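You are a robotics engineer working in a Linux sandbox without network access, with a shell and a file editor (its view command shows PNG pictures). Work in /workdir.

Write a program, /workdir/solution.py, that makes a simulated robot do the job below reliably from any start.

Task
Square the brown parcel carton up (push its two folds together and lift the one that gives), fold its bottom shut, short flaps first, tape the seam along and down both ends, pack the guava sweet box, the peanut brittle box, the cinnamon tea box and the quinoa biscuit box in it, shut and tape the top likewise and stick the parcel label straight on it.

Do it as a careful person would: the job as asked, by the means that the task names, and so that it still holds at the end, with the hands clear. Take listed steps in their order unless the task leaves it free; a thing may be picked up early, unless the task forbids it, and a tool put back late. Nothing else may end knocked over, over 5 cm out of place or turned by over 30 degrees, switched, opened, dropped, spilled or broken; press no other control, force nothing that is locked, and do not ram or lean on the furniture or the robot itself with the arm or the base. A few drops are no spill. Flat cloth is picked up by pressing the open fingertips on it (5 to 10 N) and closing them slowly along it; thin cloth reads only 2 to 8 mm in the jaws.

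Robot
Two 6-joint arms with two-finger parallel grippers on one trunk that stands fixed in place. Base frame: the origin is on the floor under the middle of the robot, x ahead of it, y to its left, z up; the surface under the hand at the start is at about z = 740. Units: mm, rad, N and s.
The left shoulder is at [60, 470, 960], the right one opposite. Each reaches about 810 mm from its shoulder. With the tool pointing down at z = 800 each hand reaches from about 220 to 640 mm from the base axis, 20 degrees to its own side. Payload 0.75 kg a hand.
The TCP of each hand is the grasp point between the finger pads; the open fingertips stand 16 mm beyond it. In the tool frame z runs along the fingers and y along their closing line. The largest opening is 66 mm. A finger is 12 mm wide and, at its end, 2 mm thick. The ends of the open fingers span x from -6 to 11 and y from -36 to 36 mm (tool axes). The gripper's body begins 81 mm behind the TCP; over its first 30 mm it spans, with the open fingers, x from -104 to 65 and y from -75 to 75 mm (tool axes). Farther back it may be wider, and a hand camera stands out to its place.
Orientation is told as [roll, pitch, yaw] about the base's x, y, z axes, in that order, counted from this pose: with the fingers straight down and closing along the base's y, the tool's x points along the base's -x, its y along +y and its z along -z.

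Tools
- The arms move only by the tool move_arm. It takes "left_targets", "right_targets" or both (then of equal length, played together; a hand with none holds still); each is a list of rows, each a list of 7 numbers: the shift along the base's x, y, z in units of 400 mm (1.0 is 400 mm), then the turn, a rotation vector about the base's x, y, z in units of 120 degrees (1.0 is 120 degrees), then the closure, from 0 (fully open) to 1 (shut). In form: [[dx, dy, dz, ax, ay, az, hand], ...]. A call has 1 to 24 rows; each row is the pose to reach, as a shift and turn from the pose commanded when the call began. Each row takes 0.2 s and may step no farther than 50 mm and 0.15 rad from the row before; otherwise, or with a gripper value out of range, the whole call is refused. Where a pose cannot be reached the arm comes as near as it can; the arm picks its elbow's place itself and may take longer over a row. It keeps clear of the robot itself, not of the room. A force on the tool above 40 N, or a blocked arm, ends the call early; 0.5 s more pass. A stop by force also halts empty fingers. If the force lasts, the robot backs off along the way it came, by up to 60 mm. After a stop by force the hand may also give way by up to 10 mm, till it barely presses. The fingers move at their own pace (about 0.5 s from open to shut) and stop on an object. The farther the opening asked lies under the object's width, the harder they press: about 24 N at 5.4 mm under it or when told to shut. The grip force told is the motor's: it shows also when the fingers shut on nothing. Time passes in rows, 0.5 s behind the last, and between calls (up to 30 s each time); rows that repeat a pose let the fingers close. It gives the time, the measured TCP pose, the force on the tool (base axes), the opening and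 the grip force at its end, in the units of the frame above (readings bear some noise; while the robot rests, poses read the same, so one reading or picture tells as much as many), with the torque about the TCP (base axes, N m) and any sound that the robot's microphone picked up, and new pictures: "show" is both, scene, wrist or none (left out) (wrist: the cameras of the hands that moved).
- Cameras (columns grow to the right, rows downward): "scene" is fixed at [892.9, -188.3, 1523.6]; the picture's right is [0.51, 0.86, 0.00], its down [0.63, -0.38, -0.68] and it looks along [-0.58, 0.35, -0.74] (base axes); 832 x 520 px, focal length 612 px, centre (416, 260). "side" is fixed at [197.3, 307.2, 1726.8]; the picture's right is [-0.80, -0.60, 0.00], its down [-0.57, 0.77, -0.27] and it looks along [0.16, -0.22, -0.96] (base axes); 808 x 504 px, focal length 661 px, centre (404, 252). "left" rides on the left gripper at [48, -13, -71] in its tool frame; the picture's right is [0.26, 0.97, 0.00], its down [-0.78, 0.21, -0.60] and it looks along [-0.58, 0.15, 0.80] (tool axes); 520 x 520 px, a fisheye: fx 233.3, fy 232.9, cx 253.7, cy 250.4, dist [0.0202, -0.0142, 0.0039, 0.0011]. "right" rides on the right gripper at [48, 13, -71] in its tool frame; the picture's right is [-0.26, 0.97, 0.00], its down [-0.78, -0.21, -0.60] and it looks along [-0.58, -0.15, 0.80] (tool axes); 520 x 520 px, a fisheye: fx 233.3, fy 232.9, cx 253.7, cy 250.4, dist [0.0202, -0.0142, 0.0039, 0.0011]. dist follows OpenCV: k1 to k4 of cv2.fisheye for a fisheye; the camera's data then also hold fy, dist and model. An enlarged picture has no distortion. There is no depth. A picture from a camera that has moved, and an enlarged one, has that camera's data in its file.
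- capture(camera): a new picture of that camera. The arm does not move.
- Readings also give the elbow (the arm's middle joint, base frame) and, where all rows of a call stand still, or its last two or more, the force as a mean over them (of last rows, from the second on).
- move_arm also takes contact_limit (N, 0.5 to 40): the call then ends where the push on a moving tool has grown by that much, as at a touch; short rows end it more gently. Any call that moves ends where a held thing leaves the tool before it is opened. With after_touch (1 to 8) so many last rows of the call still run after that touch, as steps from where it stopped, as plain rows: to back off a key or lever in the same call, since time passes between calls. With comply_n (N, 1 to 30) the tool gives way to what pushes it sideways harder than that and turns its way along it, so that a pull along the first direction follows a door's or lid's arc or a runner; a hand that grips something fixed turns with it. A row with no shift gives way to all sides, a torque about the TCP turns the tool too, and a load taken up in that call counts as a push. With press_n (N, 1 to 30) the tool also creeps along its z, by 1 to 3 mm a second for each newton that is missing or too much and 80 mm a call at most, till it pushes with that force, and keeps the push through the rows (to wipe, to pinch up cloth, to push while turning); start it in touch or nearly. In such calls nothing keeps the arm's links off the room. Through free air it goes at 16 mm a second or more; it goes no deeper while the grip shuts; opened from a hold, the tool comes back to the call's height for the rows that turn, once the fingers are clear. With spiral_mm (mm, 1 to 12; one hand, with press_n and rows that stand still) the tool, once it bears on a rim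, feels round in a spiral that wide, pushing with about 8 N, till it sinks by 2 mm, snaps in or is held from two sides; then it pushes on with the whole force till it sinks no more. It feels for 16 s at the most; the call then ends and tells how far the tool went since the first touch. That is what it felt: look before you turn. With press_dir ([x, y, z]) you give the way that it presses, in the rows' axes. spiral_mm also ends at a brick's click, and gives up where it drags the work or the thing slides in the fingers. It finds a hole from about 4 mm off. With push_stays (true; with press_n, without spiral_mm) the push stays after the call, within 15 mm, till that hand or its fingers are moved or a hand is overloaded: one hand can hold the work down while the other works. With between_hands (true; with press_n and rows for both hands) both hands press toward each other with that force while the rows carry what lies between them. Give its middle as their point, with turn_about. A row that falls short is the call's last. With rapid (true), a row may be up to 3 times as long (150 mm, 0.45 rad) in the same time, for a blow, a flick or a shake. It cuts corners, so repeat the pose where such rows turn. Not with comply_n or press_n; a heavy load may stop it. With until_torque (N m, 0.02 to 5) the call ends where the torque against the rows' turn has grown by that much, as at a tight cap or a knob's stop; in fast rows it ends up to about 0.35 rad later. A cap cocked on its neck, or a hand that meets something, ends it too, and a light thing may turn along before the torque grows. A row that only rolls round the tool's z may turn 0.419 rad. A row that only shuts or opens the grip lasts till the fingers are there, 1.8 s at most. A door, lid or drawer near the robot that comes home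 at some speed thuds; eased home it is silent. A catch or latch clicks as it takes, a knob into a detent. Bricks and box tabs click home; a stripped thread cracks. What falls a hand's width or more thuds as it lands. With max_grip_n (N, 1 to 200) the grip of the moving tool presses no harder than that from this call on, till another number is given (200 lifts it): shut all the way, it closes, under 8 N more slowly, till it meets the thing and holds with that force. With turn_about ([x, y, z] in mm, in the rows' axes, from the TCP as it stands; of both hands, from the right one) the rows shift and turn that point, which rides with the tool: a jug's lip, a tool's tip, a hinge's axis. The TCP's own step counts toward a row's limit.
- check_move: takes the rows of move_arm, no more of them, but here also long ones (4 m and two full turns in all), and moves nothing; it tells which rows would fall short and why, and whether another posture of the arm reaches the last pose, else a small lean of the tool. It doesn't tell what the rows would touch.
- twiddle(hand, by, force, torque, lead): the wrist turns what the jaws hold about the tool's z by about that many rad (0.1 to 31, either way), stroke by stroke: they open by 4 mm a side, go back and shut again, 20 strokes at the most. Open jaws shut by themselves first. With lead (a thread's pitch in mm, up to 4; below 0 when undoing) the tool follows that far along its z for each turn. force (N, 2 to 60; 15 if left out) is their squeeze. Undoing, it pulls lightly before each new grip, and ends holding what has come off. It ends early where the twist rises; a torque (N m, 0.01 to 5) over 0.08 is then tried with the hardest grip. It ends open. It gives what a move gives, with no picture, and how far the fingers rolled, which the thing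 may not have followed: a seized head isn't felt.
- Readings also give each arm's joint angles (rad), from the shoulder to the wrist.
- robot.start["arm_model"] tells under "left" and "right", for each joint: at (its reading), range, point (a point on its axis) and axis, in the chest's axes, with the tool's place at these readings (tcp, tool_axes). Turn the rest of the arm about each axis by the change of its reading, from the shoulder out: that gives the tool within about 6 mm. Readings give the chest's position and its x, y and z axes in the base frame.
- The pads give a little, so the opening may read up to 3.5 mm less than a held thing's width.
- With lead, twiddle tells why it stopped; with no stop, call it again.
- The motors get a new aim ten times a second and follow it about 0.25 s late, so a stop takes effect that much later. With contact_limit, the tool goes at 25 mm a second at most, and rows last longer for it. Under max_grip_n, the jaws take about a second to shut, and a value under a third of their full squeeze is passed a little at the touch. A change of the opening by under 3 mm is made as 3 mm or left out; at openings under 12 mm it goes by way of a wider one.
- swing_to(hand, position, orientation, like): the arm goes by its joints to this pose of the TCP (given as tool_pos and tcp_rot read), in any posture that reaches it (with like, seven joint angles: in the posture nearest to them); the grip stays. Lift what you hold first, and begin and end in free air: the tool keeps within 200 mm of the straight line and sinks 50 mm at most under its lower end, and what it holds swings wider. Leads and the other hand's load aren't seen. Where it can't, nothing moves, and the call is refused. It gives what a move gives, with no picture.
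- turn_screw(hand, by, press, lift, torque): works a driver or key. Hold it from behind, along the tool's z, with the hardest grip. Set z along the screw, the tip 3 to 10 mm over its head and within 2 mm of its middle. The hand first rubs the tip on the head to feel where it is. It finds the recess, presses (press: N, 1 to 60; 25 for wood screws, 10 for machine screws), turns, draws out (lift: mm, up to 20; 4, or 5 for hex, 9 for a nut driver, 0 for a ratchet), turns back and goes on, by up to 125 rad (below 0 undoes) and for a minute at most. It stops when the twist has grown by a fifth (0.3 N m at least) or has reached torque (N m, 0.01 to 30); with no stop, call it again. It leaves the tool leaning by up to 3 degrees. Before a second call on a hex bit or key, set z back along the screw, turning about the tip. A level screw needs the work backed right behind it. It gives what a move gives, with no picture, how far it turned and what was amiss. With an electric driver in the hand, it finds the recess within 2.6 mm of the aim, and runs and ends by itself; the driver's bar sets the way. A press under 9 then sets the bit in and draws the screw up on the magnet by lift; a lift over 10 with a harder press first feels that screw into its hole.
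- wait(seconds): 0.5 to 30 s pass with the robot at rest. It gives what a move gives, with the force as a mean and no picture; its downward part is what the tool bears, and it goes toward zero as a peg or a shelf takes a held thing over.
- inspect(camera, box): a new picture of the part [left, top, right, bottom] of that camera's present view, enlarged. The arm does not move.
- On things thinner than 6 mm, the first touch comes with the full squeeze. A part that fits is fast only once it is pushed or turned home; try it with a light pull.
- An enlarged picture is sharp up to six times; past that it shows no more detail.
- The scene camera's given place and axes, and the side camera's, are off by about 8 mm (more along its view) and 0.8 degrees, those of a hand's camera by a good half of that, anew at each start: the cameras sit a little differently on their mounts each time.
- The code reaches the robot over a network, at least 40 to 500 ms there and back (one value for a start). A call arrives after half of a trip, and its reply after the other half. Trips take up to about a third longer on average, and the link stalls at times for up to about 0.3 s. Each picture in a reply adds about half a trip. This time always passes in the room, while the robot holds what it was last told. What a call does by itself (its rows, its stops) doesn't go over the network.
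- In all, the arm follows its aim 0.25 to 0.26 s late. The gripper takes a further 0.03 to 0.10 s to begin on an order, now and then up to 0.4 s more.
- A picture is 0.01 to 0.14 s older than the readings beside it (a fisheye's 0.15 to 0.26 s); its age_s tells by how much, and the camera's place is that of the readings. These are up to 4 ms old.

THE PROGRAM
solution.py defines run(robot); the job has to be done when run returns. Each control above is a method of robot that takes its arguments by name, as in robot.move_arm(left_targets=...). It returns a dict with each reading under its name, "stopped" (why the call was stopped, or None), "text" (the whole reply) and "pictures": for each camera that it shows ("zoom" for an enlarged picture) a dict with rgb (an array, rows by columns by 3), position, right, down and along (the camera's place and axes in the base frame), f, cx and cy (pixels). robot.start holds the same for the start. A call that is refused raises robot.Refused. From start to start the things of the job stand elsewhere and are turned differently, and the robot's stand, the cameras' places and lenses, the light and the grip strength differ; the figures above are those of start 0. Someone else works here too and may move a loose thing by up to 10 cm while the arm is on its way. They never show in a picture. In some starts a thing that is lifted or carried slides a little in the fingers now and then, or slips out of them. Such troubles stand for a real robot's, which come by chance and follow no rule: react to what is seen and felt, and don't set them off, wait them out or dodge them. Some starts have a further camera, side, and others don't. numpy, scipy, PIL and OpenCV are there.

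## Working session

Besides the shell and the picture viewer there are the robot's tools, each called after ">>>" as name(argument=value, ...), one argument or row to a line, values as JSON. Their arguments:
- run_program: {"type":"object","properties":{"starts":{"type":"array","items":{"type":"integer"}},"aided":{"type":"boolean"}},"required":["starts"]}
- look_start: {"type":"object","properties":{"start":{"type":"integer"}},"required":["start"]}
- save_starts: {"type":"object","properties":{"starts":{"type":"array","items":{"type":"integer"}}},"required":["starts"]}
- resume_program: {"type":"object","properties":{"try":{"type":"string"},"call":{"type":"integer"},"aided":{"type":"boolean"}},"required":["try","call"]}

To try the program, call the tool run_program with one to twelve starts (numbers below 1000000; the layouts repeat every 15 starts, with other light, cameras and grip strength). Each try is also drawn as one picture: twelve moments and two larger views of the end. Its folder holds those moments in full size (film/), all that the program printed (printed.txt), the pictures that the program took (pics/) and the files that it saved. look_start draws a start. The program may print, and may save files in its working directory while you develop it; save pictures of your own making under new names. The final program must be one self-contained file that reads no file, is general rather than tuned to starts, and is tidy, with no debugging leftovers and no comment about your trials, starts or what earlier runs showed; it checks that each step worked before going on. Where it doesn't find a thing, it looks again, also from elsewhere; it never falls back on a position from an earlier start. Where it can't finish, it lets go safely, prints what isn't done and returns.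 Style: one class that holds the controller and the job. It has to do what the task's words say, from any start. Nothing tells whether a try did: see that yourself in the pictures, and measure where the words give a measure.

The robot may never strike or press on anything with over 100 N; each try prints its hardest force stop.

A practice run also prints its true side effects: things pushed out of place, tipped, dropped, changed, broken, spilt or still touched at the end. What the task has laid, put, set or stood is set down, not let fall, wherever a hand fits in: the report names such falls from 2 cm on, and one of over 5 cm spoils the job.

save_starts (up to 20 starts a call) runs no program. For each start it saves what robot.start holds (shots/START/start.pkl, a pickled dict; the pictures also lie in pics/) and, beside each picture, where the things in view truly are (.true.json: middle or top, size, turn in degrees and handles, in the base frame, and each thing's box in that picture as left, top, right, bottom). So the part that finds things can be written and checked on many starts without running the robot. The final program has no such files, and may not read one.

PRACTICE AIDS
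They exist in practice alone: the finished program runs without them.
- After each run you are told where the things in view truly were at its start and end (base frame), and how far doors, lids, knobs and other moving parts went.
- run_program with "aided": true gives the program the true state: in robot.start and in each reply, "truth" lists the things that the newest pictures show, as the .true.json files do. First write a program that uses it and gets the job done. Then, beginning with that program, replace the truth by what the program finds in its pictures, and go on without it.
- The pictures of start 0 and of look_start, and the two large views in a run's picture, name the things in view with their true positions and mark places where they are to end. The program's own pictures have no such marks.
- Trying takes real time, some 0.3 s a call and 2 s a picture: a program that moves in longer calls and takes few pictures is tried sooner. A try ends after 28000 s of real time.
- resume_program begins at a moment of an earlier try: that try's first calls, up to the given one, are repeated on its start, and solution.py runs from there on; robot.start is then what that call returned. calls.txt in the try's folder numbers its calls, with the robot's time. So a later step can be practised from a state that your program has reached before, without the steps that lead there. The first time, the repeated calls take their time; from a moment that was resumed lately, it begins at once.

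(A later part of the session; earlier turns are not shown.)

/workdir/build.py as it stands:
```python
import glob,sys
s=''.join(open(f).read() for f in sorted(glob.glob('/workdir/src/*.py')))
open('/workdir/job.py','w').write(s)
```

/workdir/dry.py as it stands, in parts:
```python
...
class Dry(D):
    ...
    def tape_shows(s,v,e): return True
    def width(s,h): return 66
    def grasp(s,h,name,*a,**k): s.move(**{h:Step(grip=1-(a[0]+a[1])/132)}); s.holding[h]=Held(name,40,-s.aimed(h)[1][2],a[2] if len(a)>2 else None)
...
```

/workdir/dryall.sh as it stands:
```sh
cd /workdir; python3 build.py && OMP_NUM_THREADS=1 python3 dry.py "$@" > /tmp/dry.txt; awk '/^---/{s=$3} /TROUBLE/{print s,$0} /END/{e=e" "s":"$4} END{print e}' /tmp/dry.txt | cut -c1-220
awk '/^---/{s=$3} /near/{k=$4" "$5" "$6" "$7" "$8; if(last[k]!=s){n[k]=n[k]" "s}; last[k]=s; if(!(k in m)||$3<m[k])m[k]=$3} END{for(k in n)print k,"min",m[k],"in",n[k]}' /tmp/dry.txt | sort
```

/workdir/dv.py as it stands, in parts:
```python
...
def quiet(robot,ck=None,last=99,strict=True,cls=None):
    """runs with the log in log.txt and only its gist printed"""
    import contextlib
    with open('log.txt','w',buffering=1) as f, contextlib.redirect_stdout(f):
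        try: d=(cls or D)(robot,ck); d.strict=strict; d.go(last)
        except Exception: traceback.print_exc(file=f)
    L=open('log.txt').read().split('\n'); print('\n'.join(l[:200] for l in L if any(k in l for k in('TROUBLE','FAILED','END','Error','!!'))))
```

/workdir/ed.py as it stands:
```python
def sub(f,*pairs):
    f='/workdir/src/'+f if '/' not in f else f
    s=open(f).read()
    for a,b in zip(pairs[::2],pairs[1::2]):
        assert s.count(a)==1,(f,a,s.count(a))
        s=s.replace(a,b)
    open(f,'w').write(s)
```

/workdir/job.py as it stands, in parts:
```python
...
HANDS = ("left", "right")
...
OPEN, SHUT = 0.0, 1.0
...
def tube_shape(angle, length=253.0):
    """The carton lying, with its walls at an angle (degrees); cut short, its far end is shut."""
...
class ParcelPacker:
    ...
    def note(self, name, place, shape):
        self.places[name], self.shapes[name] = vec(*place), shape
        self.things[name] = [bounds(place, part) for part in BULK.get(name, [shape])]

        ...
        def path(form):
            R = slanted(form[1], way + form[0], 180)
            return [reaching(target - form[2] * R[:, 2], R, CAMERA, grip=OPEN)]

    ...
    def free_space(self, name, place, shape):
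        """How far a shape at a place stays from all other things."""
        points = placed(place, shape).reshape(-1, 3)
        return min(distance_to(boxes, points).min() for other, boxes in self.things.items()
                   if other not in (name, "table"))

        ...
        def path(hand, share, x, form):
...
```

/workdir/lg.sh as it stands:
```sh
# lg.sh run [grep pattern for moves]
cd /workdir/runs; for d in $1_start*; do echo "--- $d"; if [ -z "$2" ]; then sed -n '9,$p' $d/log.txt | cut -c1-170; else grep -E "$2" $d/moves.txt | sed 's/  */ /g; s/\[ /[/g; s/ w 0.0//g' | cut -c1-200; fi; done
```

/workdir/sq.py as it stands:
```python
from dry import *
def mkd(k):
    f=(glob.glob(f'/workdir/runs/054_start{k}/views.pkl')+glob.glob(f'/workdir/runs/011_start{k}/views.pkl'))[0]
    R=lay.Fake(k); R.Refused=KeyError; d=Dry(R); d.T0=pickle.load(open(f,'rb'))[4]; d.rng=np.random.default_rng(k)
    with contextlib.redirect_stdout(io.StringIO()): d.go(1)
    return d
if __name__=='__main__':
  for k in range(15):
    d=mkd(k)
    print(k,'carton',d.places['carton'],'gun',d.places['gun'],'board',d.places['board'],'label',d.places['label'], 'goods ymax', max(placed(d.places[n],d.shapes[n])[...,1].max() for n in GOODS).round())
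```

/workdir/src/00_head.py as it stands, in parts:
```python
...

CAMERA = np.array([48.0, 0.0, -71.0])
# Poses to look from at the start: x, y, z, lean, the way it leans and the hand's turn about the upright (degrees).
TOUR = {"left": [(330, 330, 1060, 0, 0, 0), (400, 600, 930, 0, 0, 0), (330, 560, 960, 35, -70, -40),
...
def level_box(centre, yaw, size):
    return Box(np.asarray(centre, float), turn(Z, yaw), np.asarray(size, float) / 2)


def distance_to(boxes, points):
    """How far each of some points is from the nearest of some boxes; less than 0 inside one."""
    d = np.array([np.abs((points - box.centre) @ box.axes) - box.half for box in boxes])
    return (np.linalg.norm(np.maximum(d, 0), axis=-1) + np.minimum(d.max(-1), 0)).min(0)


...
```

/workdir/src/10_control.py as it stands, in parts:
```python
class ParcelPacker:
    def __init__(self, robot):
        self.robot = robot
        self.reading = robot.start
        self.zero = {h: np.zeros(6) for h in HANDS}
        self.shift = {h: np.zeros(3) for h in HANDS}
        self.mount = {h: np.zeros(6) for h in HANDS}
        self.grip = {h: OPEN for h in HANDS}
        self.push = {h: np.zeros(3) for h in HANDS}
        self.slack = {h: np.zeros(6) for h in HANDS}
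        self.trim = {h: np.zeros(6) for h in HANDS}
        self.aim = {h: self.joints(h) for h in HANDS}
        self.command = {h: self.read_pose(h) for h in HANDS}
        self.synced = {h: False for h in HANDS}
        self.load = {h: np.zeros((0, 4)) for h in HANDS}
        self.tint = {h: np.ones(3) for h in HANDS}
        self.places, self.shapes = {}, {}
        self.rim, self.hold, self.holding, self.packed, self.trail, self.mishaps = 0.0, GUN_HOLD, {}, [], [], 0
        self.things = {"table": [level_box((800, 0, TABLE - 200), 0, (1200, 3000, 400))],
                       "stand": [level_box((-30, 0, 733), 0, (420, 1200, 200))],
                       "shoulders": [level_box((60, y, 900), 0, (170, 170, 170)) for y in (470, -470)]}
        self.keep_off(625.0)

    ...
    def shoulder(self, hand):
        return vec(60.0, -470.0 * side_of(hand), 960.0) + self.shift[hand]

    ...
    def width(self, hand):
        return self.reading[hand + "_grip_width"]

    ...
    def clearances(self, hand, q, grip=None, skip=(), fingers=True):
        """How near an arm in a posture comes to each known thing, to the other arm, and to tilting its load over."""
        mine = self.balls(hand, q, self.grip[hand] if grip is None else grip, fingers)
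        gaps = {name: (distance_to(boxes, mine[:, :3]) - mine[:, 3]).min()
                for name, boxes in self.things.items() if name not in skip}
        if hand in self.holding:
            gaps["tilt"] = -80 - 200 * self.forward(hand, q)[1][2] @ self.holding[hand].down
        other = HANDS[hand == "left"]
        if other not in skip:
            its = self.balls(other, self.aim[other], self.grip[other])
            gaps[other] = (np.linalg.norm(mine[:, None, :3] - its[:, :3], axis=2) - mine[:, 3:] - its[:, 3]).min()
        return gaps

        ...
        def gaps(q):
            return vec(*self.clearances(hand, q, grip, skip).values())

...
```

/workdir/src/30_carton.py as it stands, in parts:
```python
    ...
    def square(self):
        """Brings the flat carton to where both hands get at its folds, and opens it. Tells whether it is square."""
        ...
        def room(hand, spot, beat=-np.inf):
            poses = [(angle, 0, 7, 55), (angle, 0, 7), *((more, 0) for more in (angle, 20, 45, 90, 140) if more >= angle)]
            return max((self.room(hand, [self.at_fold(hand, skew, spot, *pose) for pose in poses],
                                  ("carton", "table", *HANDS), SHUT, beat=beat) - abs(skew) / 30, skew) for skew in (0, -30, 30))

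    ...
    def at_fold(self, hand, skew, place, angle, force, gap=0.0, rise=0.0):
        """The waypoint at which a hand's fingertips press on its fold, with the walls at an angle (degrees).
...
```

```bash
cd /workdir; python3 - <<'E'
from ed import sub
sub('00_head.py','''
CAMERA = np''','''
CAMERA = np''') if 0 else None
sub('10_control.py','''                       "stand": [level_box((-30, 0, 733), 0, (420, 1200, 200))],
                       "shoulders": [level_box((60, y, 900), 0, (170, 170, 170)) for y in (470, -470)]}
''','''                       "stand": [level_box((-30, 0, 733), 0, (420, 1200, 200))]}
''','''        if hand in self.holding:
            gaps["tilt"]''','''        base = level_box(self.shoulder(hand) - 60 * Z, 0, (170, 170, 170))
        gaps["shoulder"] = (distance_to([base], mine[:-8, :3]) - mine[:-8, 3]).min()
        if hand in self.holding:
            gaps["tilt"]''')
sub('/workdir/dry.py','def width(s,h): return 66','def width(s,h): return 66*(1-s.grip[h])')
E
cat > solution.py <<'E'
import sys; sys.path.insert(0,'/workdir')
from dv import *
def run(robot): quiet(robot,last=7)
E
time LAST=7 bash dryall.sh; grep -E "slide|folds|^---" /tmp/dry.txt | grep -v near
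```

```text
1   18 TROUBLE the right hand cannot reach [318.  87. 817.] [('square', 938), ('push_folds', 83), ('push_folds', 998)]
 0:7 1:1 2:7 3:7 4:7 5:7 6:7 7:7 8:7 9:7 10:7 11:7 12:7 13:7 14:7
background left both 995  min 5 in  2
gun left push_folds 1001  min 4 in  2
gun left push_folds 1002  min 3 in  2
peanut brittle box right both min 7 in  9 14
peanut brittle box right settle min 7 in  9 14
reach left stand_up 1049  min 6 in  4 5
shoulder left slide 968  min -4 in  7
--- start 0
   3   slide [452.4 220.5  33.8] [409.8 260.  -33. ]
  13   slide [431.1 240.2   0.4] [409.8 260.  -33. ]
  21   folds [409.8 260.  -33. ] 2 (-30, 0)
--- start 1
   3   slide [449.5 281.6  -0.7] [405. 270. -25.]
  10   slide [427.2 275.8 -12.9] [405. 270. -25.]
  17   folds [405. 270. -25.] 2 (30, -30)
  18 TROUBLE the right hand cannot reach [318.  87. 817.] [('square', 938), ('push_folds', 83), ('push_folds', 998)]
--- start 2
   3   slide [382.2 232.5  -3.5] [420. 230. -25.]
  11   folds [420. 230. -25.] 2 (30, -30)
--- start 3
   3   slide [479.1 174.6 -12.2] [449. 210. -15.]
  10   folds [449. 210. -15.] 2 (30, 0)
--- start 4
   3   slide [461.4 252.2 -19.1] [405. 290. -25.]
  13   slide [405. 290. -25.] [409.8 270.  -33. ]
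  22   folds [409.8 270.  -33. ] 2 (30, 0)
--- start 5
   3   slide [452.3 313.   17.3] [409.8 290.  -33. ]
  11   slide [431.1 301.5  -7.9] [409.8 290.  -33. ]
  19   folds [409.8 290.  -33. ] 2 (30, 0)
--- start 6
   3   slide [406.  254.6  31.3] [405. 220.   5.]
  11   folds [405. 220.   5.] 2 (30, -30)
--- start 7
   3   slide [421.8 207.3  38.3] [420. 210.   5.]
  13   folds [420. 210.   5.] 2 (30, -30)
--- start 8
   3   slide [485.6 203.9 -29.8] [435. 210. -25.]
  10   folds [435. 210. -25.] 2 (-30, 30)
--- start 9
   3   slide [470.9 184.3   4. ] [390. 220.   5.]
  11   folds [390. 220.   5.] 2 (30, 0)
--- start 10
   3   slide [535.4 228.8  -5.9] [414. 250. -15.]
  11   folds [414. 250. -15.] 2 (-30, 0)
--- start 11
   3   slide [375.  219.    2.1] [390. 290.   5.]
  12   folds [390. 290.   5.] 2 (30, -30)
--- start 12
   3   slide [518.8 242.   -7.2] [399. 240. -15.]
  11   folds [399. 240. -15.] 2 (-30, 0)
--- start 13
   3   folds [451.6 160.8 -25. ] 2 (30, 30)
--- start 14
   3   folds [430.3 189.    2.3] 2 (30, 30)
real	0m51.407s
user	1m39.633s
sys	0m0.197s
```

```bash
cd /workdir; python3 - <<'E'
from ed import sub
sub('30_carton.py','(angle, 20, 45, 90, 140) if more','(angle, 30, 55, 90, 140) if more')
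E
python3 build.py; cat > sq3.py <<'E'
from sq import *
def one(k):
    d=mkd(k); o=[]
    def pf(angle,skews):
        p=d.places['carton']
        r=[d.room(h,[d.at_fold(h,s,p,*pose) for pose in [(2,0,7,55),(2,0,7)]+[(a,0) for a in (2,11,20,30,45,55,65,75,90,110,140)]],('carton','table',*HANDS),SHUT) for h,s in zip(HANDS,skews)]
        o.append(f'folds {p} {skews} rooms {np.round(r)}'); raise KeyError
    d.push_folds=pf
    d.slide=lambda g:(o.append(f'slide {d.places["carton"]}->{g}'),d.note('carton',g,tube_shape(2)))
    try:
        for i in range(4): d.square()
    except KeyError: pass
    return f'{k} '+' | '.join(o)
if __name__=='__main__':
    print('\n'.join(Pool(2).map(one,range(15))))
E
OMP_NUM_THREADS=1 python3 sq3.py
```

```text
0 slide [452.4 220.5  33.8]->[409.8 270.  -33. ] | folds [409.8 270.  -33. ] (-30, 0) rooms [19. 12.]
1 folds [449.5 281.6  -0.7] (30, -30) rooms [6. 2.]
2 slide [382.2 232.5  -3.5]->[420. 230. -25.] | folds [420. 230. -25.] (30, -30) rooms [ 5. -1.]
3 slide [479.1 174.6 -12.2]->[449. 210. -15.] | folds [449. 210. -15.] (30, 0) rooms [27. 19.]
4 slide [461.4 252.2 -19.1]->[409.8 300.  -33. ] | slide [409.8 300.  -33. ]->[409.8 270.  -33. ] | folds [409.8 270.  -33. ] (30, 0) rooms [19. 12.]
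5 slide [452.3 313.   17.3]->[409.8 290.  -33. ] | folds [409.8 290.  -33. ] (30, 0) rooms [14. 11.]
6 slide [406.  254.6  31.3]->[405. 220.   5.] | folds [405. 220.   5.] (30, -30) rooms [28. 25.]
7 slide [421.8 207.3  38.3]->[420. 210.   5.] | folds [420. 210.   5.] (30, -30) rooms [35. 24.]
8 slide [485.6 203.9 -29.8]->[435. 210. -25.] | folds [435. 210. -25.] (-30, 30) rooms [28. 17.]
9 slide [470.9 184.3   4. ]->[390. 220.   5.] | folds [390. 220.   5.] (30, 0) rooms [19.  8.]
10 slide [535.4 228.8  -5.9]->[414. 250. -15.] | folds [414. 250. -15.] (-30, 0) rooms [28. 23.]
11 slide [375.  219.    2.1]->[390. 290.   5.] | folds [390. 290.   5.] (30, -30) rooms [14. 12.]
12 slide [518.8 242.   -7.2]->[399. 240. -15.] | folds [399. 240. -15.] (-30, 0) rooms [26. 18.]
13 folds [451.6 160.8 -25. ] (30, 30) rooms [15. 28.]
14 folds [430.3 189.    2.3] (30, 30) rooms [40.  8.]
```

```bash
cd /workdir; OMP_NUM_THREADS=1 python3 sq.py; cat > sq4.py <<'E'
from sq import *
for k in (1,2):
    d=mkd(k); print('layout',k)
    def room(hand,spot):
        poses=[(2,0,7,55),(2,0,7)]+[(a,0) for a in (2,30,55,90,140)]
        return max((d.room(hand,[d.at_fold(hand,s,spot,*p) for p in poses],('carton','table',*HANDS),SHUT),s) for s in (0,-30,30))
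    L=[]
    for x,y,yaw in product((370,390,410,430,450),range(200,320,15),(-40,-30,-20,-10,0,10,20)):
        sp=vec(x,y,yaw); f=d.free_space('carton',sp,tube_shape(2))
        if f<0: continue
        a=room('left',sp)
        if a[0]<5: continue
        b=room('right',sp)
        L.append((min(a[0],b[0],f+5),x,y,yaw,round(f),np.round(a),np.round(b)))
    for l in sorted(L,key=lambda l:-l[0])[:14]: print(l)
E
OMP_NUM_THREADS=1 python3 sq4.py
```

```text
0 carton [452.4 220.5  33.8] gun [365. 578.  -2.] board [ 389.  -116.5   88. ] label [548. -21.  -6.] goods ymax -18.0
1 carton [449.5 281.6  -0.7] gun [392.7 602.1   8. ] board [395. -61.  76.] label [562.   5. -12.] goods ymax 49.0
2 carton [382.2 232.5  -3.5] gun [362.8 558.5   1. ] board [ 395.5 -103.    89. ] label [536. -27.  -1.] goods ymax -7.0
3 carton [479.1 174.6 -12.2] gun [486.5 559.   13. ] board [ 446. -201.  -88.] label [618. -75. -27.] goods ymax -106.0
4 carton [461.4 252.2 -19.1] gun [415.5 596.5   3. ] board [409.  -71.8 -84. ] label [576.   3.   8.] goods ymax 25.0
5 carton [452.3 313.   17.3] gun [357.3 636.5   5. ] board [371.5 -64.8  81. ] label [544.  32.  13.] goods ymax 40.0
6 carton [406.  254.6  31.3] gun [379.5 562.5   3. ] board [ 356. -195.   11.] label [529. -78.   0.] goods ymax -112.0
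7 carton [421.8 207.3  38.3] gun [352.5 563.    0. ] board [ 346.  -195.5   72. ] label [526. -71.   9.] goods ymax -84.0
8 carton [485.6 203.9 -29.8] gun [451.2 515.6  14. ] board [ 449. -149.   69.] label [646. -82.   2.] goods ymax -35.0
9 carton [470.9 184.3   4. ] gun [417.2 528.1  -6. ] board [ 412.  -140.5   86. ] label [584. -68.   0.] goods ymax -40.0
10 carton [535.4 228.8  -5.9] gun [479.7 563.8  19. ] board [ 462.8 -102.2  -85. ] label [624. -91.  16.] goods ymax -6.0
11 carton [375.  219.    2.1] gun [370.  605.4 -14. ] board [ 372.5 -109.   -89. ] label [533. -31. -20.] goods ymax -14.0
12 carton [518.8 242.   -7.2] gun [439.5 559.   13. ] board [ 449.8 -116.5  -76. ] label [650. -76.  15.] goods ymax -10.0
13 carton [451.6 160.8 -25. ] gun [438.9 520.4  12. ] board [ 406.  -253.5   88. ] label [ 593. -101.    6.] goods ymax -155.0
14 carton [430.3 189.    2.3] gun [387.9 549.    4. ] board [ 381.  -143.8  -85. ] label [597. -66.  23.] goods ymax -45.0
layout 1
(np.float64(6.720751628933158), 410, 290, -30, 11, array([ 7., 30.]), array([ 12., -30.]))
(np.float64(6.227819129400629), 390, 290, -30, 6, array([ 6., 30.]), array([7., 0.]))
(np.float64(6.0262670233153015), 370, 305, -20, 7, array([ 15., -30.]), array([ 6., 30.]))
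(np.float64(5.650802395251645), 390, 290, -10, 42, array([  6., -30.]), array([  9., -30.]))
(np.float64(5.443745977868531), 410, 275, -30, 5, array([ 5., 30.]), array([ 15., -30.]))
(np.float64(4.400820511393103), 370, 290, -20, 7, array([ 30., -30.]), array([ 4., 30.]))
(np.float64(3.2030916238006704), 370, 275, -20, 7, array([ 40., -30.]), array([ 3., 30.]))
(np.float64(3.064818544034548), 410, 275, -20, 20, array([11.,  0.]), array([3., 0.]))
(np.float64(2.349326110715424), 390, 305, -20, 27, array([ 18., -30.]), array([ 2., 30.]))
(np.float64(2.3493261107151966), 370, 305, 10, 33, array([19., 30.]), array([  2., -30.]))
(np.float64(2.3493261107151966), 390, 290, -20, 27, array([ 24., -30.]), array([ 2., 30.]))
(np.float64(2.3493261107151966), 390, 305, 10, 39, array([13., 30.]), array([  2., -30.]))
(np.float64(2.004924556922652), 390, 260, -20, 1, array([29.,  0.]), array([2., 0.]))
(np.float64(1.9841361621987588), 390, 275, -10, 27, array([ 21., -30.]), array([  2., -30.]))
layout 2
(np.float64(5.58621610458645), 370, 230, -20, 4, array([ 20., -30.]), array([  6., -30.]))
(np.float64(3.743100422598211), 370, 245, -20, 7, array([  8., -30.]), array([  4., -30.]))
(np.float64(3.5675154798994235), 390, 230, -20, 5, array([ 14., -30.]), array([4., 0.]))
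(np.float64(2.3493261107151966), 370, 260, 10, 33, array([ 7., 30.]), array([  2., -30.]))
(np.float64(1.1791813458914326), 370, 245, 10, 33, array([15., 30.]), array([  1., -30.]))
(np.float64(1.0763982546552207), 390, 245, 10, 33, array([ 8., 30.]), array([  1., -30.]))
(np.float64(0.3493261107153103), 410, 245, 10, 30, array([ 8., 30.]), array([  0., -30.]))
(np.float64(0.3493261107151966), 370, 230, 0, 15, array([11., 30.]), array([ 0., 30.]))
(np.float64(0.3493261107151966), 370, 260, 20, 7, array([20., 30.]), array([  0., -30.]))
(np.float64(0.3493261107149692), 370, 245, 20, 7, array([20., 30.]), array([  0., -30.]))
(np.float64(0.3493261107149692), 410, 230, -10, 2, array([  7., -30.]), array([ 0., 30.]))
(np.float64(0.34932611071485553), 430, 245, 10, 30, array([ 9., 30.]), array([  0., -30.]))
(np.float64(-0.9154335579542838), 390, 230, 0, 14, array([12., 30.]), array([-1.,  0.]))
(np.float64(-3.4804626096000355), 370, 230, 10, 22, array([27., 30.]), array([ -3., -30.]))
```

```bash
cd /workdir; ls shots shots/1 shots/2 | head -60
```

```text
shots:
0
1
10
11
12
13
14
2
3
4
5
6
7
8
9

shots/1:
pics
start.pkl

shots/2:
pics
start.pkl
```

>>> run_program(
  starts=[0,3,7,12],
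  aided=true,
)

```text
start 0: the program ran to its end; ended at 186 s after 71 calls; force stops 0; side effects: parcel is still touched; parcel left is still touched; parcel right is still touched; picture: runs/059_start0/film.png
truly, at the start (base frame, mm): guava sweet box middle [348.0, -59.0, 768.0], turned -92.0 degrees; brown parcel carton inside top [374.0, 258.0, 818.0], turned -56.0 degrees; peanut brittle box middle [344.0, -171.0, 766.0], turned -92.0 degrees; cinnamon tea box middle [434.0, -62.0, 769.0], turned -92.0 degrees; quinoa biscuit box middle [430.0, -174.0, 767.0], turned -92.0 degrees; parcel label middle [548.0, -21.0, 815.0], turned -96.0 degrees; brown parcel carton left top flap middle [462.0, 359.0, 748.0], turned to 0.0 degrees (shut 90.0, open 0.0); brown parcel carton left wall middle [391.0, 312.0, 748.0], turned to 2.0 degrees (shut 90.0, open 0.0); brown parcel carton front top flap middle [485.0, 332.0, 742.0], turned to 0.0 degrees (shut 90.0, open 0.0); goods board middle [389.0, -116.0, 744.0], turned -92.0 degrees; brown parcel carton left bottom flap middle [321.0, 265.0, 748.0], turned to 0.0 degrees (shut 90.0, open 0.0); brown parcel carton front bottom flap middle [337.0, 234.0, 742.0], turned to 0.0 degrees (shut 90.0, open 0.0); brown parcel carton back top flap middle [568.0, 207.0, 751.0], turned to 0.0 degrees (shut 90.0, open 0.0); brown parcel carton back wall middle [494.0, 158.0, 751.0], turned to 178.0 degrees (shut 90.0, open 0.0); red tape gun middle [452.0, 592.0, 769.0], turned -2.0 degrees; brown parcel carton back bottom flap middle [420.0, 109.0, 751.0], turned to 0.0 degrees (shut 90.0, open 0.0)
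truly, at the end (base frame, mm): brown parcel carton middle [441.0, 329.0, 743.0], turned -122.0 degrees; guava sweet box middle [348.0, -59.0, 768.0], turned -92.0 degrees; brown parcel carton inside top [402.0, 353.0, 820.0], turned -122.0 degrees; peanut brittle box middle [344.0, -171.0, 766.0], turned -92.0 degrees; cinnamon tea box middle [434.0, -62.0, 769.0], turned -92.0 degrees; quinoa biscuit box middle [430.0, -174.0, 767.0], turned -92.0 degrees; parcel label middle [548.0, -21.0, 815.0], turned -96.0 degrees; brown parcel carton left wall middle [459.0, 359.0, 750.0], turned to 2.0 degrees (shut 90.0, open 0.0); brown parcel carton right wall middle [342.0, 173.0, 744.0], turned to 2.0 degrees (shut 90.0, open 0.0); brown parcel carton left top flap middle [531.0, 314.0, 750.0], turned to 0.0 degrees (shut 90.0, open 0.0); brown parcel carton left bottom flap middle [387.0, 404.0, 750.0], turned to 0.3 degrees (shut 90.0, open 0.0); brown parcel carton right bottom flap middle [270.0, 218.0, 744.0], turned to -0.0 degrees (shut 90.0, open 0.0); brown parcel carton back wall middle [360.0, 203.0, 751.0], turned to 178.0 degrees (shut 90.0, open 0.0); brown parcel carton right top flap middle [414.0, 128.0, 744.0], turned to 0.1 degrees (shut 90.0, open 0.0); brown parcel carton front top flap middle [516.0, 282.0, 743.0], turned to 0.1 degrees (shut 90.0, open 0.0); brown parcel carton front bottom flap middle [365.0, 377.0, 743.0], turned to 0.1 degrees (shut 90.0, open 0.0)
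truly, parts that move: brown parcel carton left top flap turns from 90 (shut) to 0 (open) degrees: 0 at the start, 0 to 0 on the way, 0 at the end; brown parcel carton left wall turns from 90 (shut) to 0 (open) degrees: 2 at the start, 2 to 2 on the way, 2 at the end; brown parcel carton front top flap turns from 90 (shut) to 0 (open) degrees: 0 at the start, 0 to 0.1 on the way, 0.1 at the end; brown parcel carton left bottom flap turns from 90 (shut) to 0 (open) degrees: 0 at the start, 0 to 0.4 on the way, 0.3 at the end; brown parcel carton front bottom flap turns from 90 (shut) to 0 (open) degrees: 0 at the start, 0 to 0.1 on the way, 0.1 at the end; brown parcel carton back top flap turns from 90 (shut) to 0 (open) degrees: 0 at the start, 0 to 0 on the way, 0 at the end; brown parcel carton back wall turns from 90 (shut) to 0 (open) degrees: 178 at the start, 178 to 178 on the way, 178 at the end; brown parcel carton back bottom flap turns from 90 (shut) to 0 (open) degrees: 0 at the start, 0 to 0.4 on the way, 0.4 at the end
  71 !! stopped in row 6 (right hand): the arm was blocked (hand on something outside); the commanded pose is now the measured one
  71 TROUBLE a move was cut short (stopped in row 6 (right hand): the arm was blocked (hand on something outside); the commanded pose is now the measured one) [('square', 938), ('push_folds', 83), ('p
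  71 FAILED square the carton 
  71 END stage 1 t=185

start 3: the program ran to its end; ended at 228 s after 97 calls; force stops 0; side effects: none; picture: runs/059_start3/film.png
truly, at the start (base frame, mm): brown parcel carton middle [495.0, 248.0, 742.0], turned -102.0 degrees; guava sweet box middle [401.0, -147.0, 768.0], turned -88.0 degrees; brown parcel carton inside top [451.0, 257.0, 818.0], turned -102.0 degrees; peanut brittle box middle [405.0, -259.0, 766.0], turned -88.0 degrees; cinnamon tea box middle [487.0, -143.0, 769.0], turned -88.0 degrees; quinoa biscuit box middle [491.0, -255.0, 767.0], turned -88.0 degrees; parcel label middle [618.0, -75.0, 815.0], turned -117.0 degrees; brown parcel carton back bottom flap middle [376.0, 120.0, 751.0], turned to 0.0 degrees (shut 90.0, open 0.0); brown parcel carton front bottom flap middle [408.0, 267.0, 742.0], turned to 0.0 degrees (shut 90.0, open 0.0); brown parcel carton left bottom flap middle [419.0, 300.0, 748.0], turned to 0.0 degrees (shut 90.0, open 0.0); brown parcel carton right bottom flap middle [373.0, 85.0, 744.0], turned to -0.0 degrees (shut 90.0, open 0.0); brown parcel carton back wall middle [463.0, 101.0, 751.0], turned to 178.0 degrees (shut 90.0, open 0.0); brown parcel carton left wall middle [502.0, 282.0, 748.0], turned to 2.0 degrees (shut 90.0, open 0.0); goods board middle [446.0, -201.0, 744.0], turned -88.0 degrees; brown parcel carton back top flap middle [550.0, 83.0, 751.0], turned to 0.0 degrees (shut 90.0, open 0.0); brown parcel carton front top flap middle [582.0, 229.0, 742.0], turned to 0.0 degrees (shut 90.0, open 0.0)
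truly, at the end (base frame, mm): guava sweet box middle [401.0, -147.0, 768.0], turned -88.0 degrees; brown parcel carton inside top [369.0, 180.0, 78.0], turned -84.0 degrees; peanut brittle box middle [405.0, -259.0, 766.0], turned -88.0 degrees; cinnamon tea box middle [487.0, -143.0, 769.0], turned -88.0 degrees; quinoa biscuit box middle [491.0, -255.0, 767.0], turned -88.0 degrees; parcel label middle [618.0, -75.0, 815.0], turned -117.0 degrees; red tape gun middle [567.0, 595.0, 769.0], turned 13.0 degrees
truly, parts that move: brown parcel carton back bottom flap turns from 90 (shut) to 0 (open) degrees: 0 at the start, 0 to 0 on the way, 0 at the end; brown parcel carton front bottom flap turns from 90 (shut) to 0 (open) degrees: 0 at the start, 0 to 0 on the way, 0 at the end; brown parcel carton left bottom flap turns from 90 (shut) to 0 (open) degrees: 0 at the start, 0 to 0 on the way, 0 at the end; brown parcel carton right bottom flap turns from 90 (shut) to 0 (open) degrees: -0 at the start, -0 to -0 on the way, -0 at the end; brown parcel carton back wall turns from 90 (shut) to 0 (open) degrees: 178 at the start, 132.2 to 178 on the way, 152.6 at the end; brown parcel carton left wall turns from 90 (shut) to 0 (open) degrees: 2 at the start, 2 to 47.8 on the way, 27.4 at the end; brown parcel carton back top flap turns from 90 (shut) to 0 (open) degrees: 0 at the start, 0 to 0 on the way, 0 at the end; brown parcel carton front top flap turns from 90 (shut) to 0 (open) degrees: 0 at the start, 0 to 0.1 on the way, 0.1 at the end
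  55 TROUBLE the folds do not give [('square', 938), ('push_folds', 83), ('push_folds', 1008)]
  97 TROUBLE a move was cut short (out of reach) [('square', 938), ('push_folds', 83), ('push_folds', 998)]
  97 FAILED square the carton 
  97 END stage 1 t=228

start 7: the program ran to its end; ended at 328 s after 136 calls; force stops 0; side effects: none; picture: runs/059_start7/film.png
truly, at the start (base frame, mm): brown parcel carton middle [375.0, 266.0, 742.0], turned -52.0 degrees; guava sweet box middle [370.0, -262.0, 768.0], turned 72.0 degrees; brown parcel carton inside top [340.0, 238.0, 818.0], turned -52.0 degrees; peanut brittle box middle [404.0, -155.0, 766.0], turned 72.0 degrees; cinnamon tea box middle [288.0, -236.0, 769.0], turned 72.0 degrees; quinoa biscuit box middle [322.0, -129.0, 767.0], turned 72.0 degrees; parcel label middle [526.0, -71.0, 815.0], turned -81.0 degrees; brown parcel carton left bottom flap middle [287.0, 241.0, 748.0], turned to 0.0 degrees (shut 90.0, open 0.0); brown parcel carton front bottom flap middle [306.0, 211.0, 742.0], turned to 0.0 degrees (shut 90.0, open 0.0); brown parcel carton left wall middle [354.0, 294.0, 748.0], turned to 2.0 degrees (shut 90.0, open 0.0); brown parcel carton back bottom flap middle [399.0, 93.0, 751.0], turned to 0.0 degrees (shut 90.0, open 0.0); brown parcel carton back wall middle [468.0, 148.0, 751.0], turned to 178.0 degrees (shut 90.0, open 0.0); brown parcel carton left top flap middle [420.0, 346.0, 748.0], turned to 0.0 degrees (shut 90.0, open 0.0); brown parcel carton front top flap middle [445.0, 321.0, 742.0], turned to 0.0 degrees (shut 90.0, open 0.0); brown parcel carton back top flap middle [538.0, 203.0, 751.0], turned to 0.0 degrees (shut 90.0, open 0.0);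 goods board middle [346.0, -196.0, 744.0], turned 72.0 degrees
truly, at the end (base frame, mm): brown parcel carton middle [343.0, 292.0, 866.0], turned -101.0 degrees; guava sweet box middle [370.0, -262.0, 768.0], turned 72.0 degrees; brown parcel carton inside top [419.0, 278.0, 911.0], turned -101.0 degrees; peanut brittle box middle [404.0, -155.0, 766.0], turned 72.0 degrees; cinnamon tea box middle [288.0, -236.0, 769.0], turned 72.0 degrees; quinoa biscuit box middle [322.0, -129.0, 767.0], turned 72.0 degrees; parcel label middle [526.0, -71.0, 815.0], turned -81.0 degrees; brown parcel carton right bottom flap middle [405.0, 196.0, 934.0], turned to 56.7 degrees (shut 90.0, open 0.0); brown parcel carton back bottom flap middle [494.0, 257.0, 955.0], turned to -1.1 degrees (shut 90.0, open 0.0); brown parcel carton front bottom flap middle [342.0, 292.0, 955.0], turned to -1.4 degrees (shut 90.0, open 0.0); brown parcel carton right wall middle [398.0, 165.0, 866.0], turned to 87.4 degrees (shut 90.0, open 0.0); brown parcel carton back wall middle [493.0, 257.0, 866.0], turned to 92.6 degrees (shut 90.0, open 0.0); brown parcel carton left bottom flap middle [431.0, 349.0, 923.0], turned to 74.6 degrees (shut 90.0, open 0.0); brown parcel carton right top flap middle [397.0, 165.0, 782.0], turned to -0.0 degrees (shut 90.0, open 0.0); brown parcel carton left wall middle [439.0, 384.0, 866.0], turned to 87.4 degrees (shut 90.0, open 0.0); brown parcel carton back top flap middle [492.0, 257.0, 778.0], turned to 1.4 degrees (shut 90.0, open 0.0)
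truly, parts that move: brown parcel carton left bottom flap turns from 90 (shut) to 0 (open) degrees: 0 at the start, 0 to 140.9 on the way, 74.6 at the end; brown parcel carton front bottom flap turns from 90 (shut) to 0 (open) degrees: 0 at the start, -1.5 to 0.1 on the way, -1.4 at the end; brown parcel carton left wall turns from 90 (shut) to 0 (open) degrees: 2 at the start, 2 to 135 on the way, 87.4 at the end; brown parcel carton back bottom flap turns from 90 (shut) to 0 (open) degrees: 0 at the start, -5.5 to 1.1 on the way, -1.1 at the end; brown parcel carton back wall turns from 90 (shut) to 0 (open) degrees: 178 at the start, 45 to 178 on the way, 92.6 at the end; brown parcel carton left top flap turns from 90 (shut) to 0 (open) degrees: 0 at the start, 0 to 0 on the way, 0 at the end; brown parcel carton front top flap turns from 90 (shut) to 0 (open) degrees: 0 at the start, -4.3 to 1.3 on the way, -4.3 at the end; brown parcel carton back top flap turns from 90 (shut) to 0 (open) degrees: 0 at the start, -0.2 to 7 on the way, 1.4 at the end
 136 FAILED crease the bottom's right flap it does not come out right
 136 END stage 5 t=327

start 12: the program ran to its end; ended at 432 s after 185 calls; force stops 0; side effects: none; picture: runs/059_start12/film.png
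truly, at the start (base frame, mm): brown parcel carton middle [528.0, 316.0, 742.0], turned -97.0 degrees; guava sweet box middle [505.0, -161.0, 768.0], turned 104.0 degrees; brown parcel carton inside top [484.0, 322.0, 818.0], turned -97.0 degrees; peanut brittle box middle [478.0, -52.0, 766.0], turned 104.0 degrees; cinnamon tea box middle [421.0, -181.0, 769.0], turned 104.0 degrees; quinoa biscuit box middle [395.0, -72.0, 767.0], turned 104.0 degrees; parcel label middle [650.0, -76.0, 815.0], turned -75.0 degrees; goods board middle [450.0, -116.0, 744.0], turned 104.0 degrees; brown parcel carton back bottom flap middle [421.0, 179.0, 751.0], turned to 0.0 degrees (shut 90.0, open 0.0); brown parcel carton right bottom flap middle [421.0, 143.0, 744.0], turned to -0.0 degrees (shut 90.0, open 0.0); brown parcel carton front bottom flap middle [440.0, 327.0, 742.0], turned to 0.0 degrees (shut 90.0, open 0.0); brown parcel carton left bottom flap middle [448.0, 362.0, 748.0], turned to 0.0 degrees (shut 90.0, open 0.0); brown parcel carton back wall middle [509.0, 168.0, 751.0], turned to 178.0 degrees (shut 90.0, open 0.0); brown parcel carton left wall middle [533.0, 351.0, 748.0], turned to 2.0 degrees (shut 90.0, open 0.0); brown parcel carton back top flap middle [598.0, 156.0, 751.0], turned to 0.0 degrees (shut 90.0, open 0.0); brown parcel carton front top flap middle [616.0, 305.0, 742.0], turned to 0.0 degrees (shut 90.0, open 0.0)
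truly, at the end (base frame, mm): brown parcel carton middle [317.0, 267.0, 862.0], turned -90.0 degrees; guava sweet box middle [505.0, -161.0, 768.0], turned 104.0 degrees; brown parcel carton inside top [392.0, 267.0, 909.0], turned -90.0 degrees; peanut brittle box middle [478.0, -52.0, 766.0], turned 104.0 degrees; cinnamon tea box middle [421.0, -181.0, 769.0], turned 104.0 degrees; quinoa biscuit box middle [395.0, -72.0, 767.0], turned 104.0 degrees; parcel label middle [650.0, -76.0, 815.0], turned -75.0 degrees; brown parcel carton front bottom flap middle [321.0, 267.0, 950.0], turned to 10.1 degrees (shut 90.0, open 0.0); brown parcel carton left bottom flap middle [392.0, 340.0, 920.0], turned to 77.3 degrees (shut 90.0, open 0.0); brown parcel carton right bottom flap middle [392.0, 191.0, 920.0], turned to 75.7 degrees (shut 90.0, open 0.0); brown parcel carton back bottom flap middle [467.0, 264.0, 956.0], turned to 1.3 degrees (shut 90.0, open 0.0); brown parcel carton left wall middle [395.0, 378.0, 865.0], turned to 89.4 degrees (shut 90.0, open 0.0); brown parcel carton right wall middle [393.0, 154.0, 864.0], turned to 89.4 degrees (shut 90.0, open 0.0); brown parcel carton back wall middle [471.0, 265.0, 867.0], turned to 90.6 degrees (shut 90.0, open 0.0); brown parcel carton front top flap middle [319.0, 268.0, 773.0], turned to -1.6 degrees (shut 90.0, open 0.0); brown parcel carton left top flap middle [398.0, 379.0, 780.0], turned to -0.7 degrees (shut 90.0, open 0.0)
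truly, parts that move: brown parcel carton back bottom flap turns from 90 (shut) to 0 (open) degrees: 0 at the start, -4.6 to 13.5 on the way, 1.3 at the end; brown parcel carton right bottom flap turns from 90 (shut) to 0 (open) degrees: -0 at the start, -0.2 to 142.7 on the way, 75.7 at the end; brown parcel carton front bottom flap turns from 90 (shut) to 0 (open) degrees: 0 at the start, -4.3 to 35.8 on the way, 10.1 at the end; brown parcel carton left bottom flap turns from 90 (shut) to 0 (open) degrees: 0 at the start, 0 to 142.3 on the way, 77.3 at the end; brown parcel carton back wall turns from 90 (shut) to 0 (open) degrees: 178 at the start, 45 to 178 on the way, 90.6 at the end; brown parcel carton left wall turns from 90 (shut) to 0 (open) degrees: 2 at the start, 2 to 135 on the way, 89.4 at the end; brown parcel carton back top flap turns from 90 (shut) to 0 (open) degrees: 0 at the start, -1.5 to 5.5 on the way, -0.8 at the end; brown parcel carton front top flap turns from 90 (shut) to 0 (open) degrees: 0 at the start, -15.4 to 4.8 on the way, -1.6 at the end
 185 TROUBLE a move was cut short (out of reach) [('fold_long', 1159), ('centred', 1115), ('shift_carton', 1099)]
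 185 FAILED fold the bottom's long flaps 
 185 END stage 6 t=432
```

```bash
cd /workdir; bash lg.sh 059
```

```text
--- 059_start0
  30 == 1 square the carton t=48/79
  34   loca carton 0 [454.2 222.2  34.2] moved [0.  2.  0.2] err [1.8 1.7 0.5] q77 s99 wall 2/2 b:0,?,0,0 t:0,?,0,?
  34   slide [454.2 222.2  34.2] [409.8 270.  -33. ]
  39   conf carton 0 [457.5 219.   33.2] moved [ 3.2 -3.2 -1. ] err [ 5.1 -1.5 -0.5] q71 s96 wall 2/2 b:0,-0,0,0 t:?,-0,?,?
  48   loca carton 0 [432.8 243.6   0.1] moved [ 0.8 -2.5 -0.5] err [ 1.6 -0.   0.5] q84 s99 wall 2/2 b:0,-0,0,0 t:?,0,?,0
  48   slide [432.8 243.6   0.1] [409.8 270.  -33. ]
  52   conf carton 0 [435.3 243.6  -0.1] moved [ 2.5  0.  -0.2] err [ 4.2 -0.1  0.1] q65 s96 wall 2/2 b:0,-0,0,0 t:0,0,?,?
  60   loca carton 0 [406.1 280.2 -31.6] moved [-3.8 10.2  1.4] err [1.3 1.3 0.1] q83 s99 wall 2/2 b:0,-0,0,0 t:?,0,0,0
  60   folds [406.1 280.2 -31.6] 2 (-30, -30)
  65   conf carton 0 [410.1 279.8 -32.2] moved [ 4.  -0.5 -0.6] err [ 5.4  0.8 -0.5] q68 s97 wall 2/2 b:0,-0,?,0 t:0,0,0,?
  71 !! stopped in row 6 (right hand): the arm was blocked (hand on something outside); the commanded pose is now the measured one
  71 TROUBLE a move was cut short (stopped in row 6 (right hand): the arm was blocked (hand on something outside); the commanded pose is now the measured one) [('square',
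  71 FAILED square the carton 
  71 END stage 1 t=185
--- 059_start12
  30 == 1 square the carton t=44/79
  34   loca carton 0 [518.8 241.5  -6.8] moved [-0.5  1.   0.2] err [-0.1 -0.5  0.5] q71 s97 wall 2/2 b:0,-0,0,0 t:0,?,0,0
  34   slide [518.8 241.5  -6.8] [399. 240. -15.]
  38   conf carton 0 [519.8 240.5  -8. ] moved [ 1.  -1.  -1.2] err [ 1.  -1.5 -0.7] q65 s96 wall 2/2 b:0,-0,?,0 t:0,-0,?,?
  46   loca carton 0 [515.5 219.   -3.1] moved [116.5 -21.   11.9] err [ 0.7  0.  -0.2] q73 s97 wall 2/2 b:0,-0,0,0 t:?,-0,?,0
  46   slide [515.5 219.   -3.1] [399. 240. -15.]
  50   conf carton 0 [514.  218.5  -3.4] moved [-1.5 -0.5 -0.2] err [-0.7 -0.4 -0.4] q77 s93 wall 2/2 b:0,-0,0,0 t:0,?,?,?
  58   loca carton 0 [397.  240.8 -14.8] moved [-2.   0.8  0.2] err [-2.5 -0.8  0.7] q68 s98 wall 2/2 b:0,-0,-0,-0 t:0,-0,?,0
  58   folds [397.  240.8 -14.8] 2 (-30, 0)
  62   conf carton 0 [401.  239.8 -15.9] moved [ 4.  -1.  -1.1] err [ 1.5 -1.7 -0.4] q55 s98 wall 2/2 b:0,-0,-0,? t:0,-0,0,0
  78   loca carton 5 [387.1 204.  -16. ] moved [-2.  -6.8 -1.2] err [-1.   2.4 -0.5] q68 s98 wall 86/86 b:0,-0,-0,-0 t:0,0,?,0
  78 == 2 stand it bottom up t=199/227
  82   loca carton 0 [389.1 204.  -15.8] moved [2.  0.  0.2] err [ 1.1  2.4 -0.2] q68 s98 wall 86/86 b:0,-0,?,-0 t:0,0,?,0
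  86   conf carton 0 [390.4 200.3 -15.8] moved [ 1.2 -3.8  0. ] err [ 2.2 -1.4 -0.2] q69 s98 wall 86/86 b:0,-0,-0,-0 t:?,0,?,0
  97   loca carton 1 [412.8 265.2 -11.8] moved [-2.2  7.2  0.2] err [0.2 1.  0.2] q62 s97 wall 85/85 b:0,-0,0,1 t:?,0,1,?
  97 == 3 fold the bottom's short flaps t=244/266
 101   loca carton 0 [413.2 265.2 -12.5] moved [ 0.5  0.  -0.8] err [ 0.7  1.  -0.6] q61 s97 wall 85/85 b:0,-0,0,1 t:?,0,1,?
 112   loca carton 1 [413.8 268.5 -13.4] moved [ 0.5  3.2 -0.9] err [ 1.7  2.1 -1.1] q61 s97 wall 87/87 b:47,49,-2,-2 t:?,0,1,?
 112 == 4 crease the bottom's left flap t=281/298
 116   loca carton 0 [413.8 267.8 -13.5] moved [ 0.  -0.8 -0.1] err [ 1.7  1.3 -1.3] q60 s97 wall 87/87 b:47,49,-2,-2 t:?,0,1,?
 120 == 5 crease the bottom's right flap t=300/316
 124   loca carton 0 [416.2 271.5 -12.9] moved [2.5 3.8 0.6] err [ 0.9  2.  -0.7] q64 s97 wall 87/87 b:77,49,-1,-1 t:?,0,1,?
 132   loca carton 0 [417.2 273.5 -11.9] moved [1. 2. 1.] err [ 0.7  1.8 -0.5] q61 s97 wall 88/88 b:77,64,-1,-1 t:?,0,0,?
 136 == 6 fold the bottom's long flaps t=335/354
 140   loca carton 0 [415.8 274.8 -11.8] moved [-1.5  1.2  0.1] err [ 0.2  1.3 -0.2] q62 s97 wall 87/87 b:77,76,-1,-1 t:?,0,1,?
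 150   loca carton 0 [414.5 256.5 -12.5] moved [-0.5 -1.5 -0.5] err [ 0.6  0.6 -0.7] q63 s97 wall 87/87 b:77,76,-1,-1 t:?,0,1,?
 180   loca carton 0 [356.5 280.8   1.4] moved [-58.   24.2  13.9] err [-5.   1.5  0.1] q53 s95 wall 89/89 b:77,76,10,1 t:?,11,0,?
 185 TROUBLE a move was cut short (out of reach) [('fold_long', 1159), ('centred', 1115), ('shift_carton', 1099)]
 185 FAILED fold the bottom's long flaps 
 185 END stage 6 t=432
--- 059_start3
  30 == 1 square the carton t=38/72
  34   loca carton 0 [479.5 175.2 -11.8] moved [-0.5  2.   0.5] err [0.4 0.6 0.4] q81 s99 wall 2/2 b:0,-0,0,0 t:0,-0,?,0
  34   slide [479.5 175.2 -11.8] [449. 210. -15.]
  38   conf carton 0 [480.8 172.8 -12.9] moved [ 1.2 -2.5 -1.1] err [ 1.7 -1.8 -0.7] q66 s95 wall 2/2 b:0,-0,0,0 t:0,-0,?,?
  45   loca carton 0 [452.  213.2 -15.9] moved [ 3.   3.2 -0.9] err [-0.1  1.2  0.5] q78 s99 wall 2/2 b:0,-0,-0,0 t:?,-0,?,0
  45   folds [452.  213.2 -15.9] 2 (30, 0)
  49   conf carton 0 [451.  213.8 -16. ] moved [-1.   0.5 -0.1] err [-1.   1.7  0.3] q72 s99 wall 2/2 b:0,-0,-0,0 t:0,-0,?,0
  55 TROUBLE the folds do not give [('square', 938), ('push_folds', 83), ('push_folds', 1008)]
  65   loca carton 0 [456.  205.8 -15.9] moved [ 4.  -7.5  0. ] err [1.5 0.6 0.2] q78 s99 wall 2/2 b:0,-0,0,0 t:0,-0,?,0
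  65   folds [456.  205.8 -15.9] 2 (30, 0)
  69   conf carton 0 [454.2 206.2 -15.5] moved [-1.8  0.5  0.4] err [-0.2  1.1  0.6] q75 s99 wall 2/2 b:0,-0,?,0 t:0,-0,0,0
  86   loca carton None [447.5 175.9 -15.9] moved [0. 0. 0.] err  q27 s1 wall ?/? b:?,?,?,? t:?,?,?,?
  90   loca carton None [447.5 175.9 -15.9] moved [0. 0. 0.] err  q24 s40 wall ?/? b:?,?,?,? t:?,?,?,?
  95   loca carton 1 [166.5 361.9  -2.4] moved [-281.   186.    13.5] err  q55 s68 wall ?/? b:?,?,?,? t:?,?,?,?
  95   folds [166.5 361.9  -2.4] 20 (0, 30)
  97 TROUBLE a move was cut short (out of reach) [('square', 938), ('push_folds', 83), ('push_folds', 998)]
  97 FAILED square the carton 
  97 END stage 1 t=228
--- 059_start7
  30 == 1 square the carton t=44/76
  34   loca carton 0 [422.5 208.   38.5] moved [0. 1. 0.] err [0.7 0.7 0.2] q71 s98 wall 2/? b:0,-0,0,0 t:0,?,0,0
  34   slide [422.5 208.   38.5] [420. 210.   5.]
  39   conf carton 0 [421.  210.5  38. ] moved [-1.5  2.5 -0.5] err [-0.8  3.2 -0.3] q62 s96 wall 2/? b:0,?,0,0 t:0,?,0,0
  48   loca carton 0 [423.2 206.2   2.1] moved [ 3.2 -3.8 -2.9] err [-0.8  0.9  0.4] q78 s98 wall 2/2 b:0,-0,-0,0 t:0,?,0,0
  48   folds [423.2 206.2   2.1] 2 (30, -30)
  52   conf carton 0 [421.2 205.2   2.4] moved [-2.  -1.   0.2] err [-2.8  0.   0.6] q78 s98 wall 2/2 b:0,-0,?,0 t:0,?,?,0
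  71   loca carton 5 [420.4 163.    1.9] moved [ -4.  -12.2  -0.2] err [ 0.5 -2.2 -0.2] q74 s99 wall 88/88 b:0,-0,0,0 t:0,-0,?,0
  71 == 2 stand it bottom up t=177/191
  75   loca carton 0 [419.9 165.3   1.9] moved [-0.5  2.2  0. ] err [-0.1  0.  -0.2] q78 s99 wall 88/88 b:0,-0,?,0 t:0,-0,?,0
  78   conf carton 0 [419.9 165.8   1.9] moved [0.  0.5 0. ] err [-0.   0.6 -0.2] q61 s97 wall 88/88 b:0,-0,0,0 t:?,-0,?,0
  89   loca carton 1 [416.  268.  -12.4] moved [ 1.  10.  -0.4] err [ 0.4  0.8 -0.6] q65 s98 wall 87/87 b:0,-0,0,-0 t:?,-0,1,?
  89 == 3 fold the bottom's short flaps t=220/229
  93   loca carton 0 [416.8 267.8 -12.2] moved [ 0.8 -0.2  0.1] err [ 1.1  0.5 -0.4] q65 s98 wall 87/87 b:0,-0,0,-0 t:?,-0,1,?
 104   loca carton 1 [417.  269.5 -12.5] moved [ 0.2  1.8 -0.2] err [ 1.1  0.6 -0.5] q68 s97 wall 87/87 b:45,50,-2,-1 t:?,-0,1,?
 104 == 4 crease the bottom's left flap t=257/262
 108   loca carton 0 [417.5 269.2 -12.5] moved [ 0.5 -0.2  0. ] err [ 1.6  0.3 -0.5] q66 s97 wall 87/87 b:45,50,-2,-1 t:?,-0,1,?
 112 == 5 crease the bottom's right flap t=275/276
 116   loca carton 0 [418.5 272.5 -12.1] moved [1.  3.2 0.4] err [ 1.2  2.  -0.8] q69 s98 wall 87/87 b:75,50,-2,-1 t:?,-0,1,?
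 124   loca carton 0 [420.2 275.  -11.5] moved [1.8 2.5 0.6] err [ 2.3  2.8 -0.3] q69 s98 wall 88/88 b:75,53,-2,-1 t:?,-0,1,?
 132   loca carton 0 [419.  275.  -11.2] moved [-1.2  0.   0.2] err [ 0.9  1.  -0.1] q69 s98 wall 88/88 b:75,55,-1,-1 t:?,-0,1,?
 136 FAILED crease the bottom's right flap it does not come out right
 136 END stage 5 t=327
```

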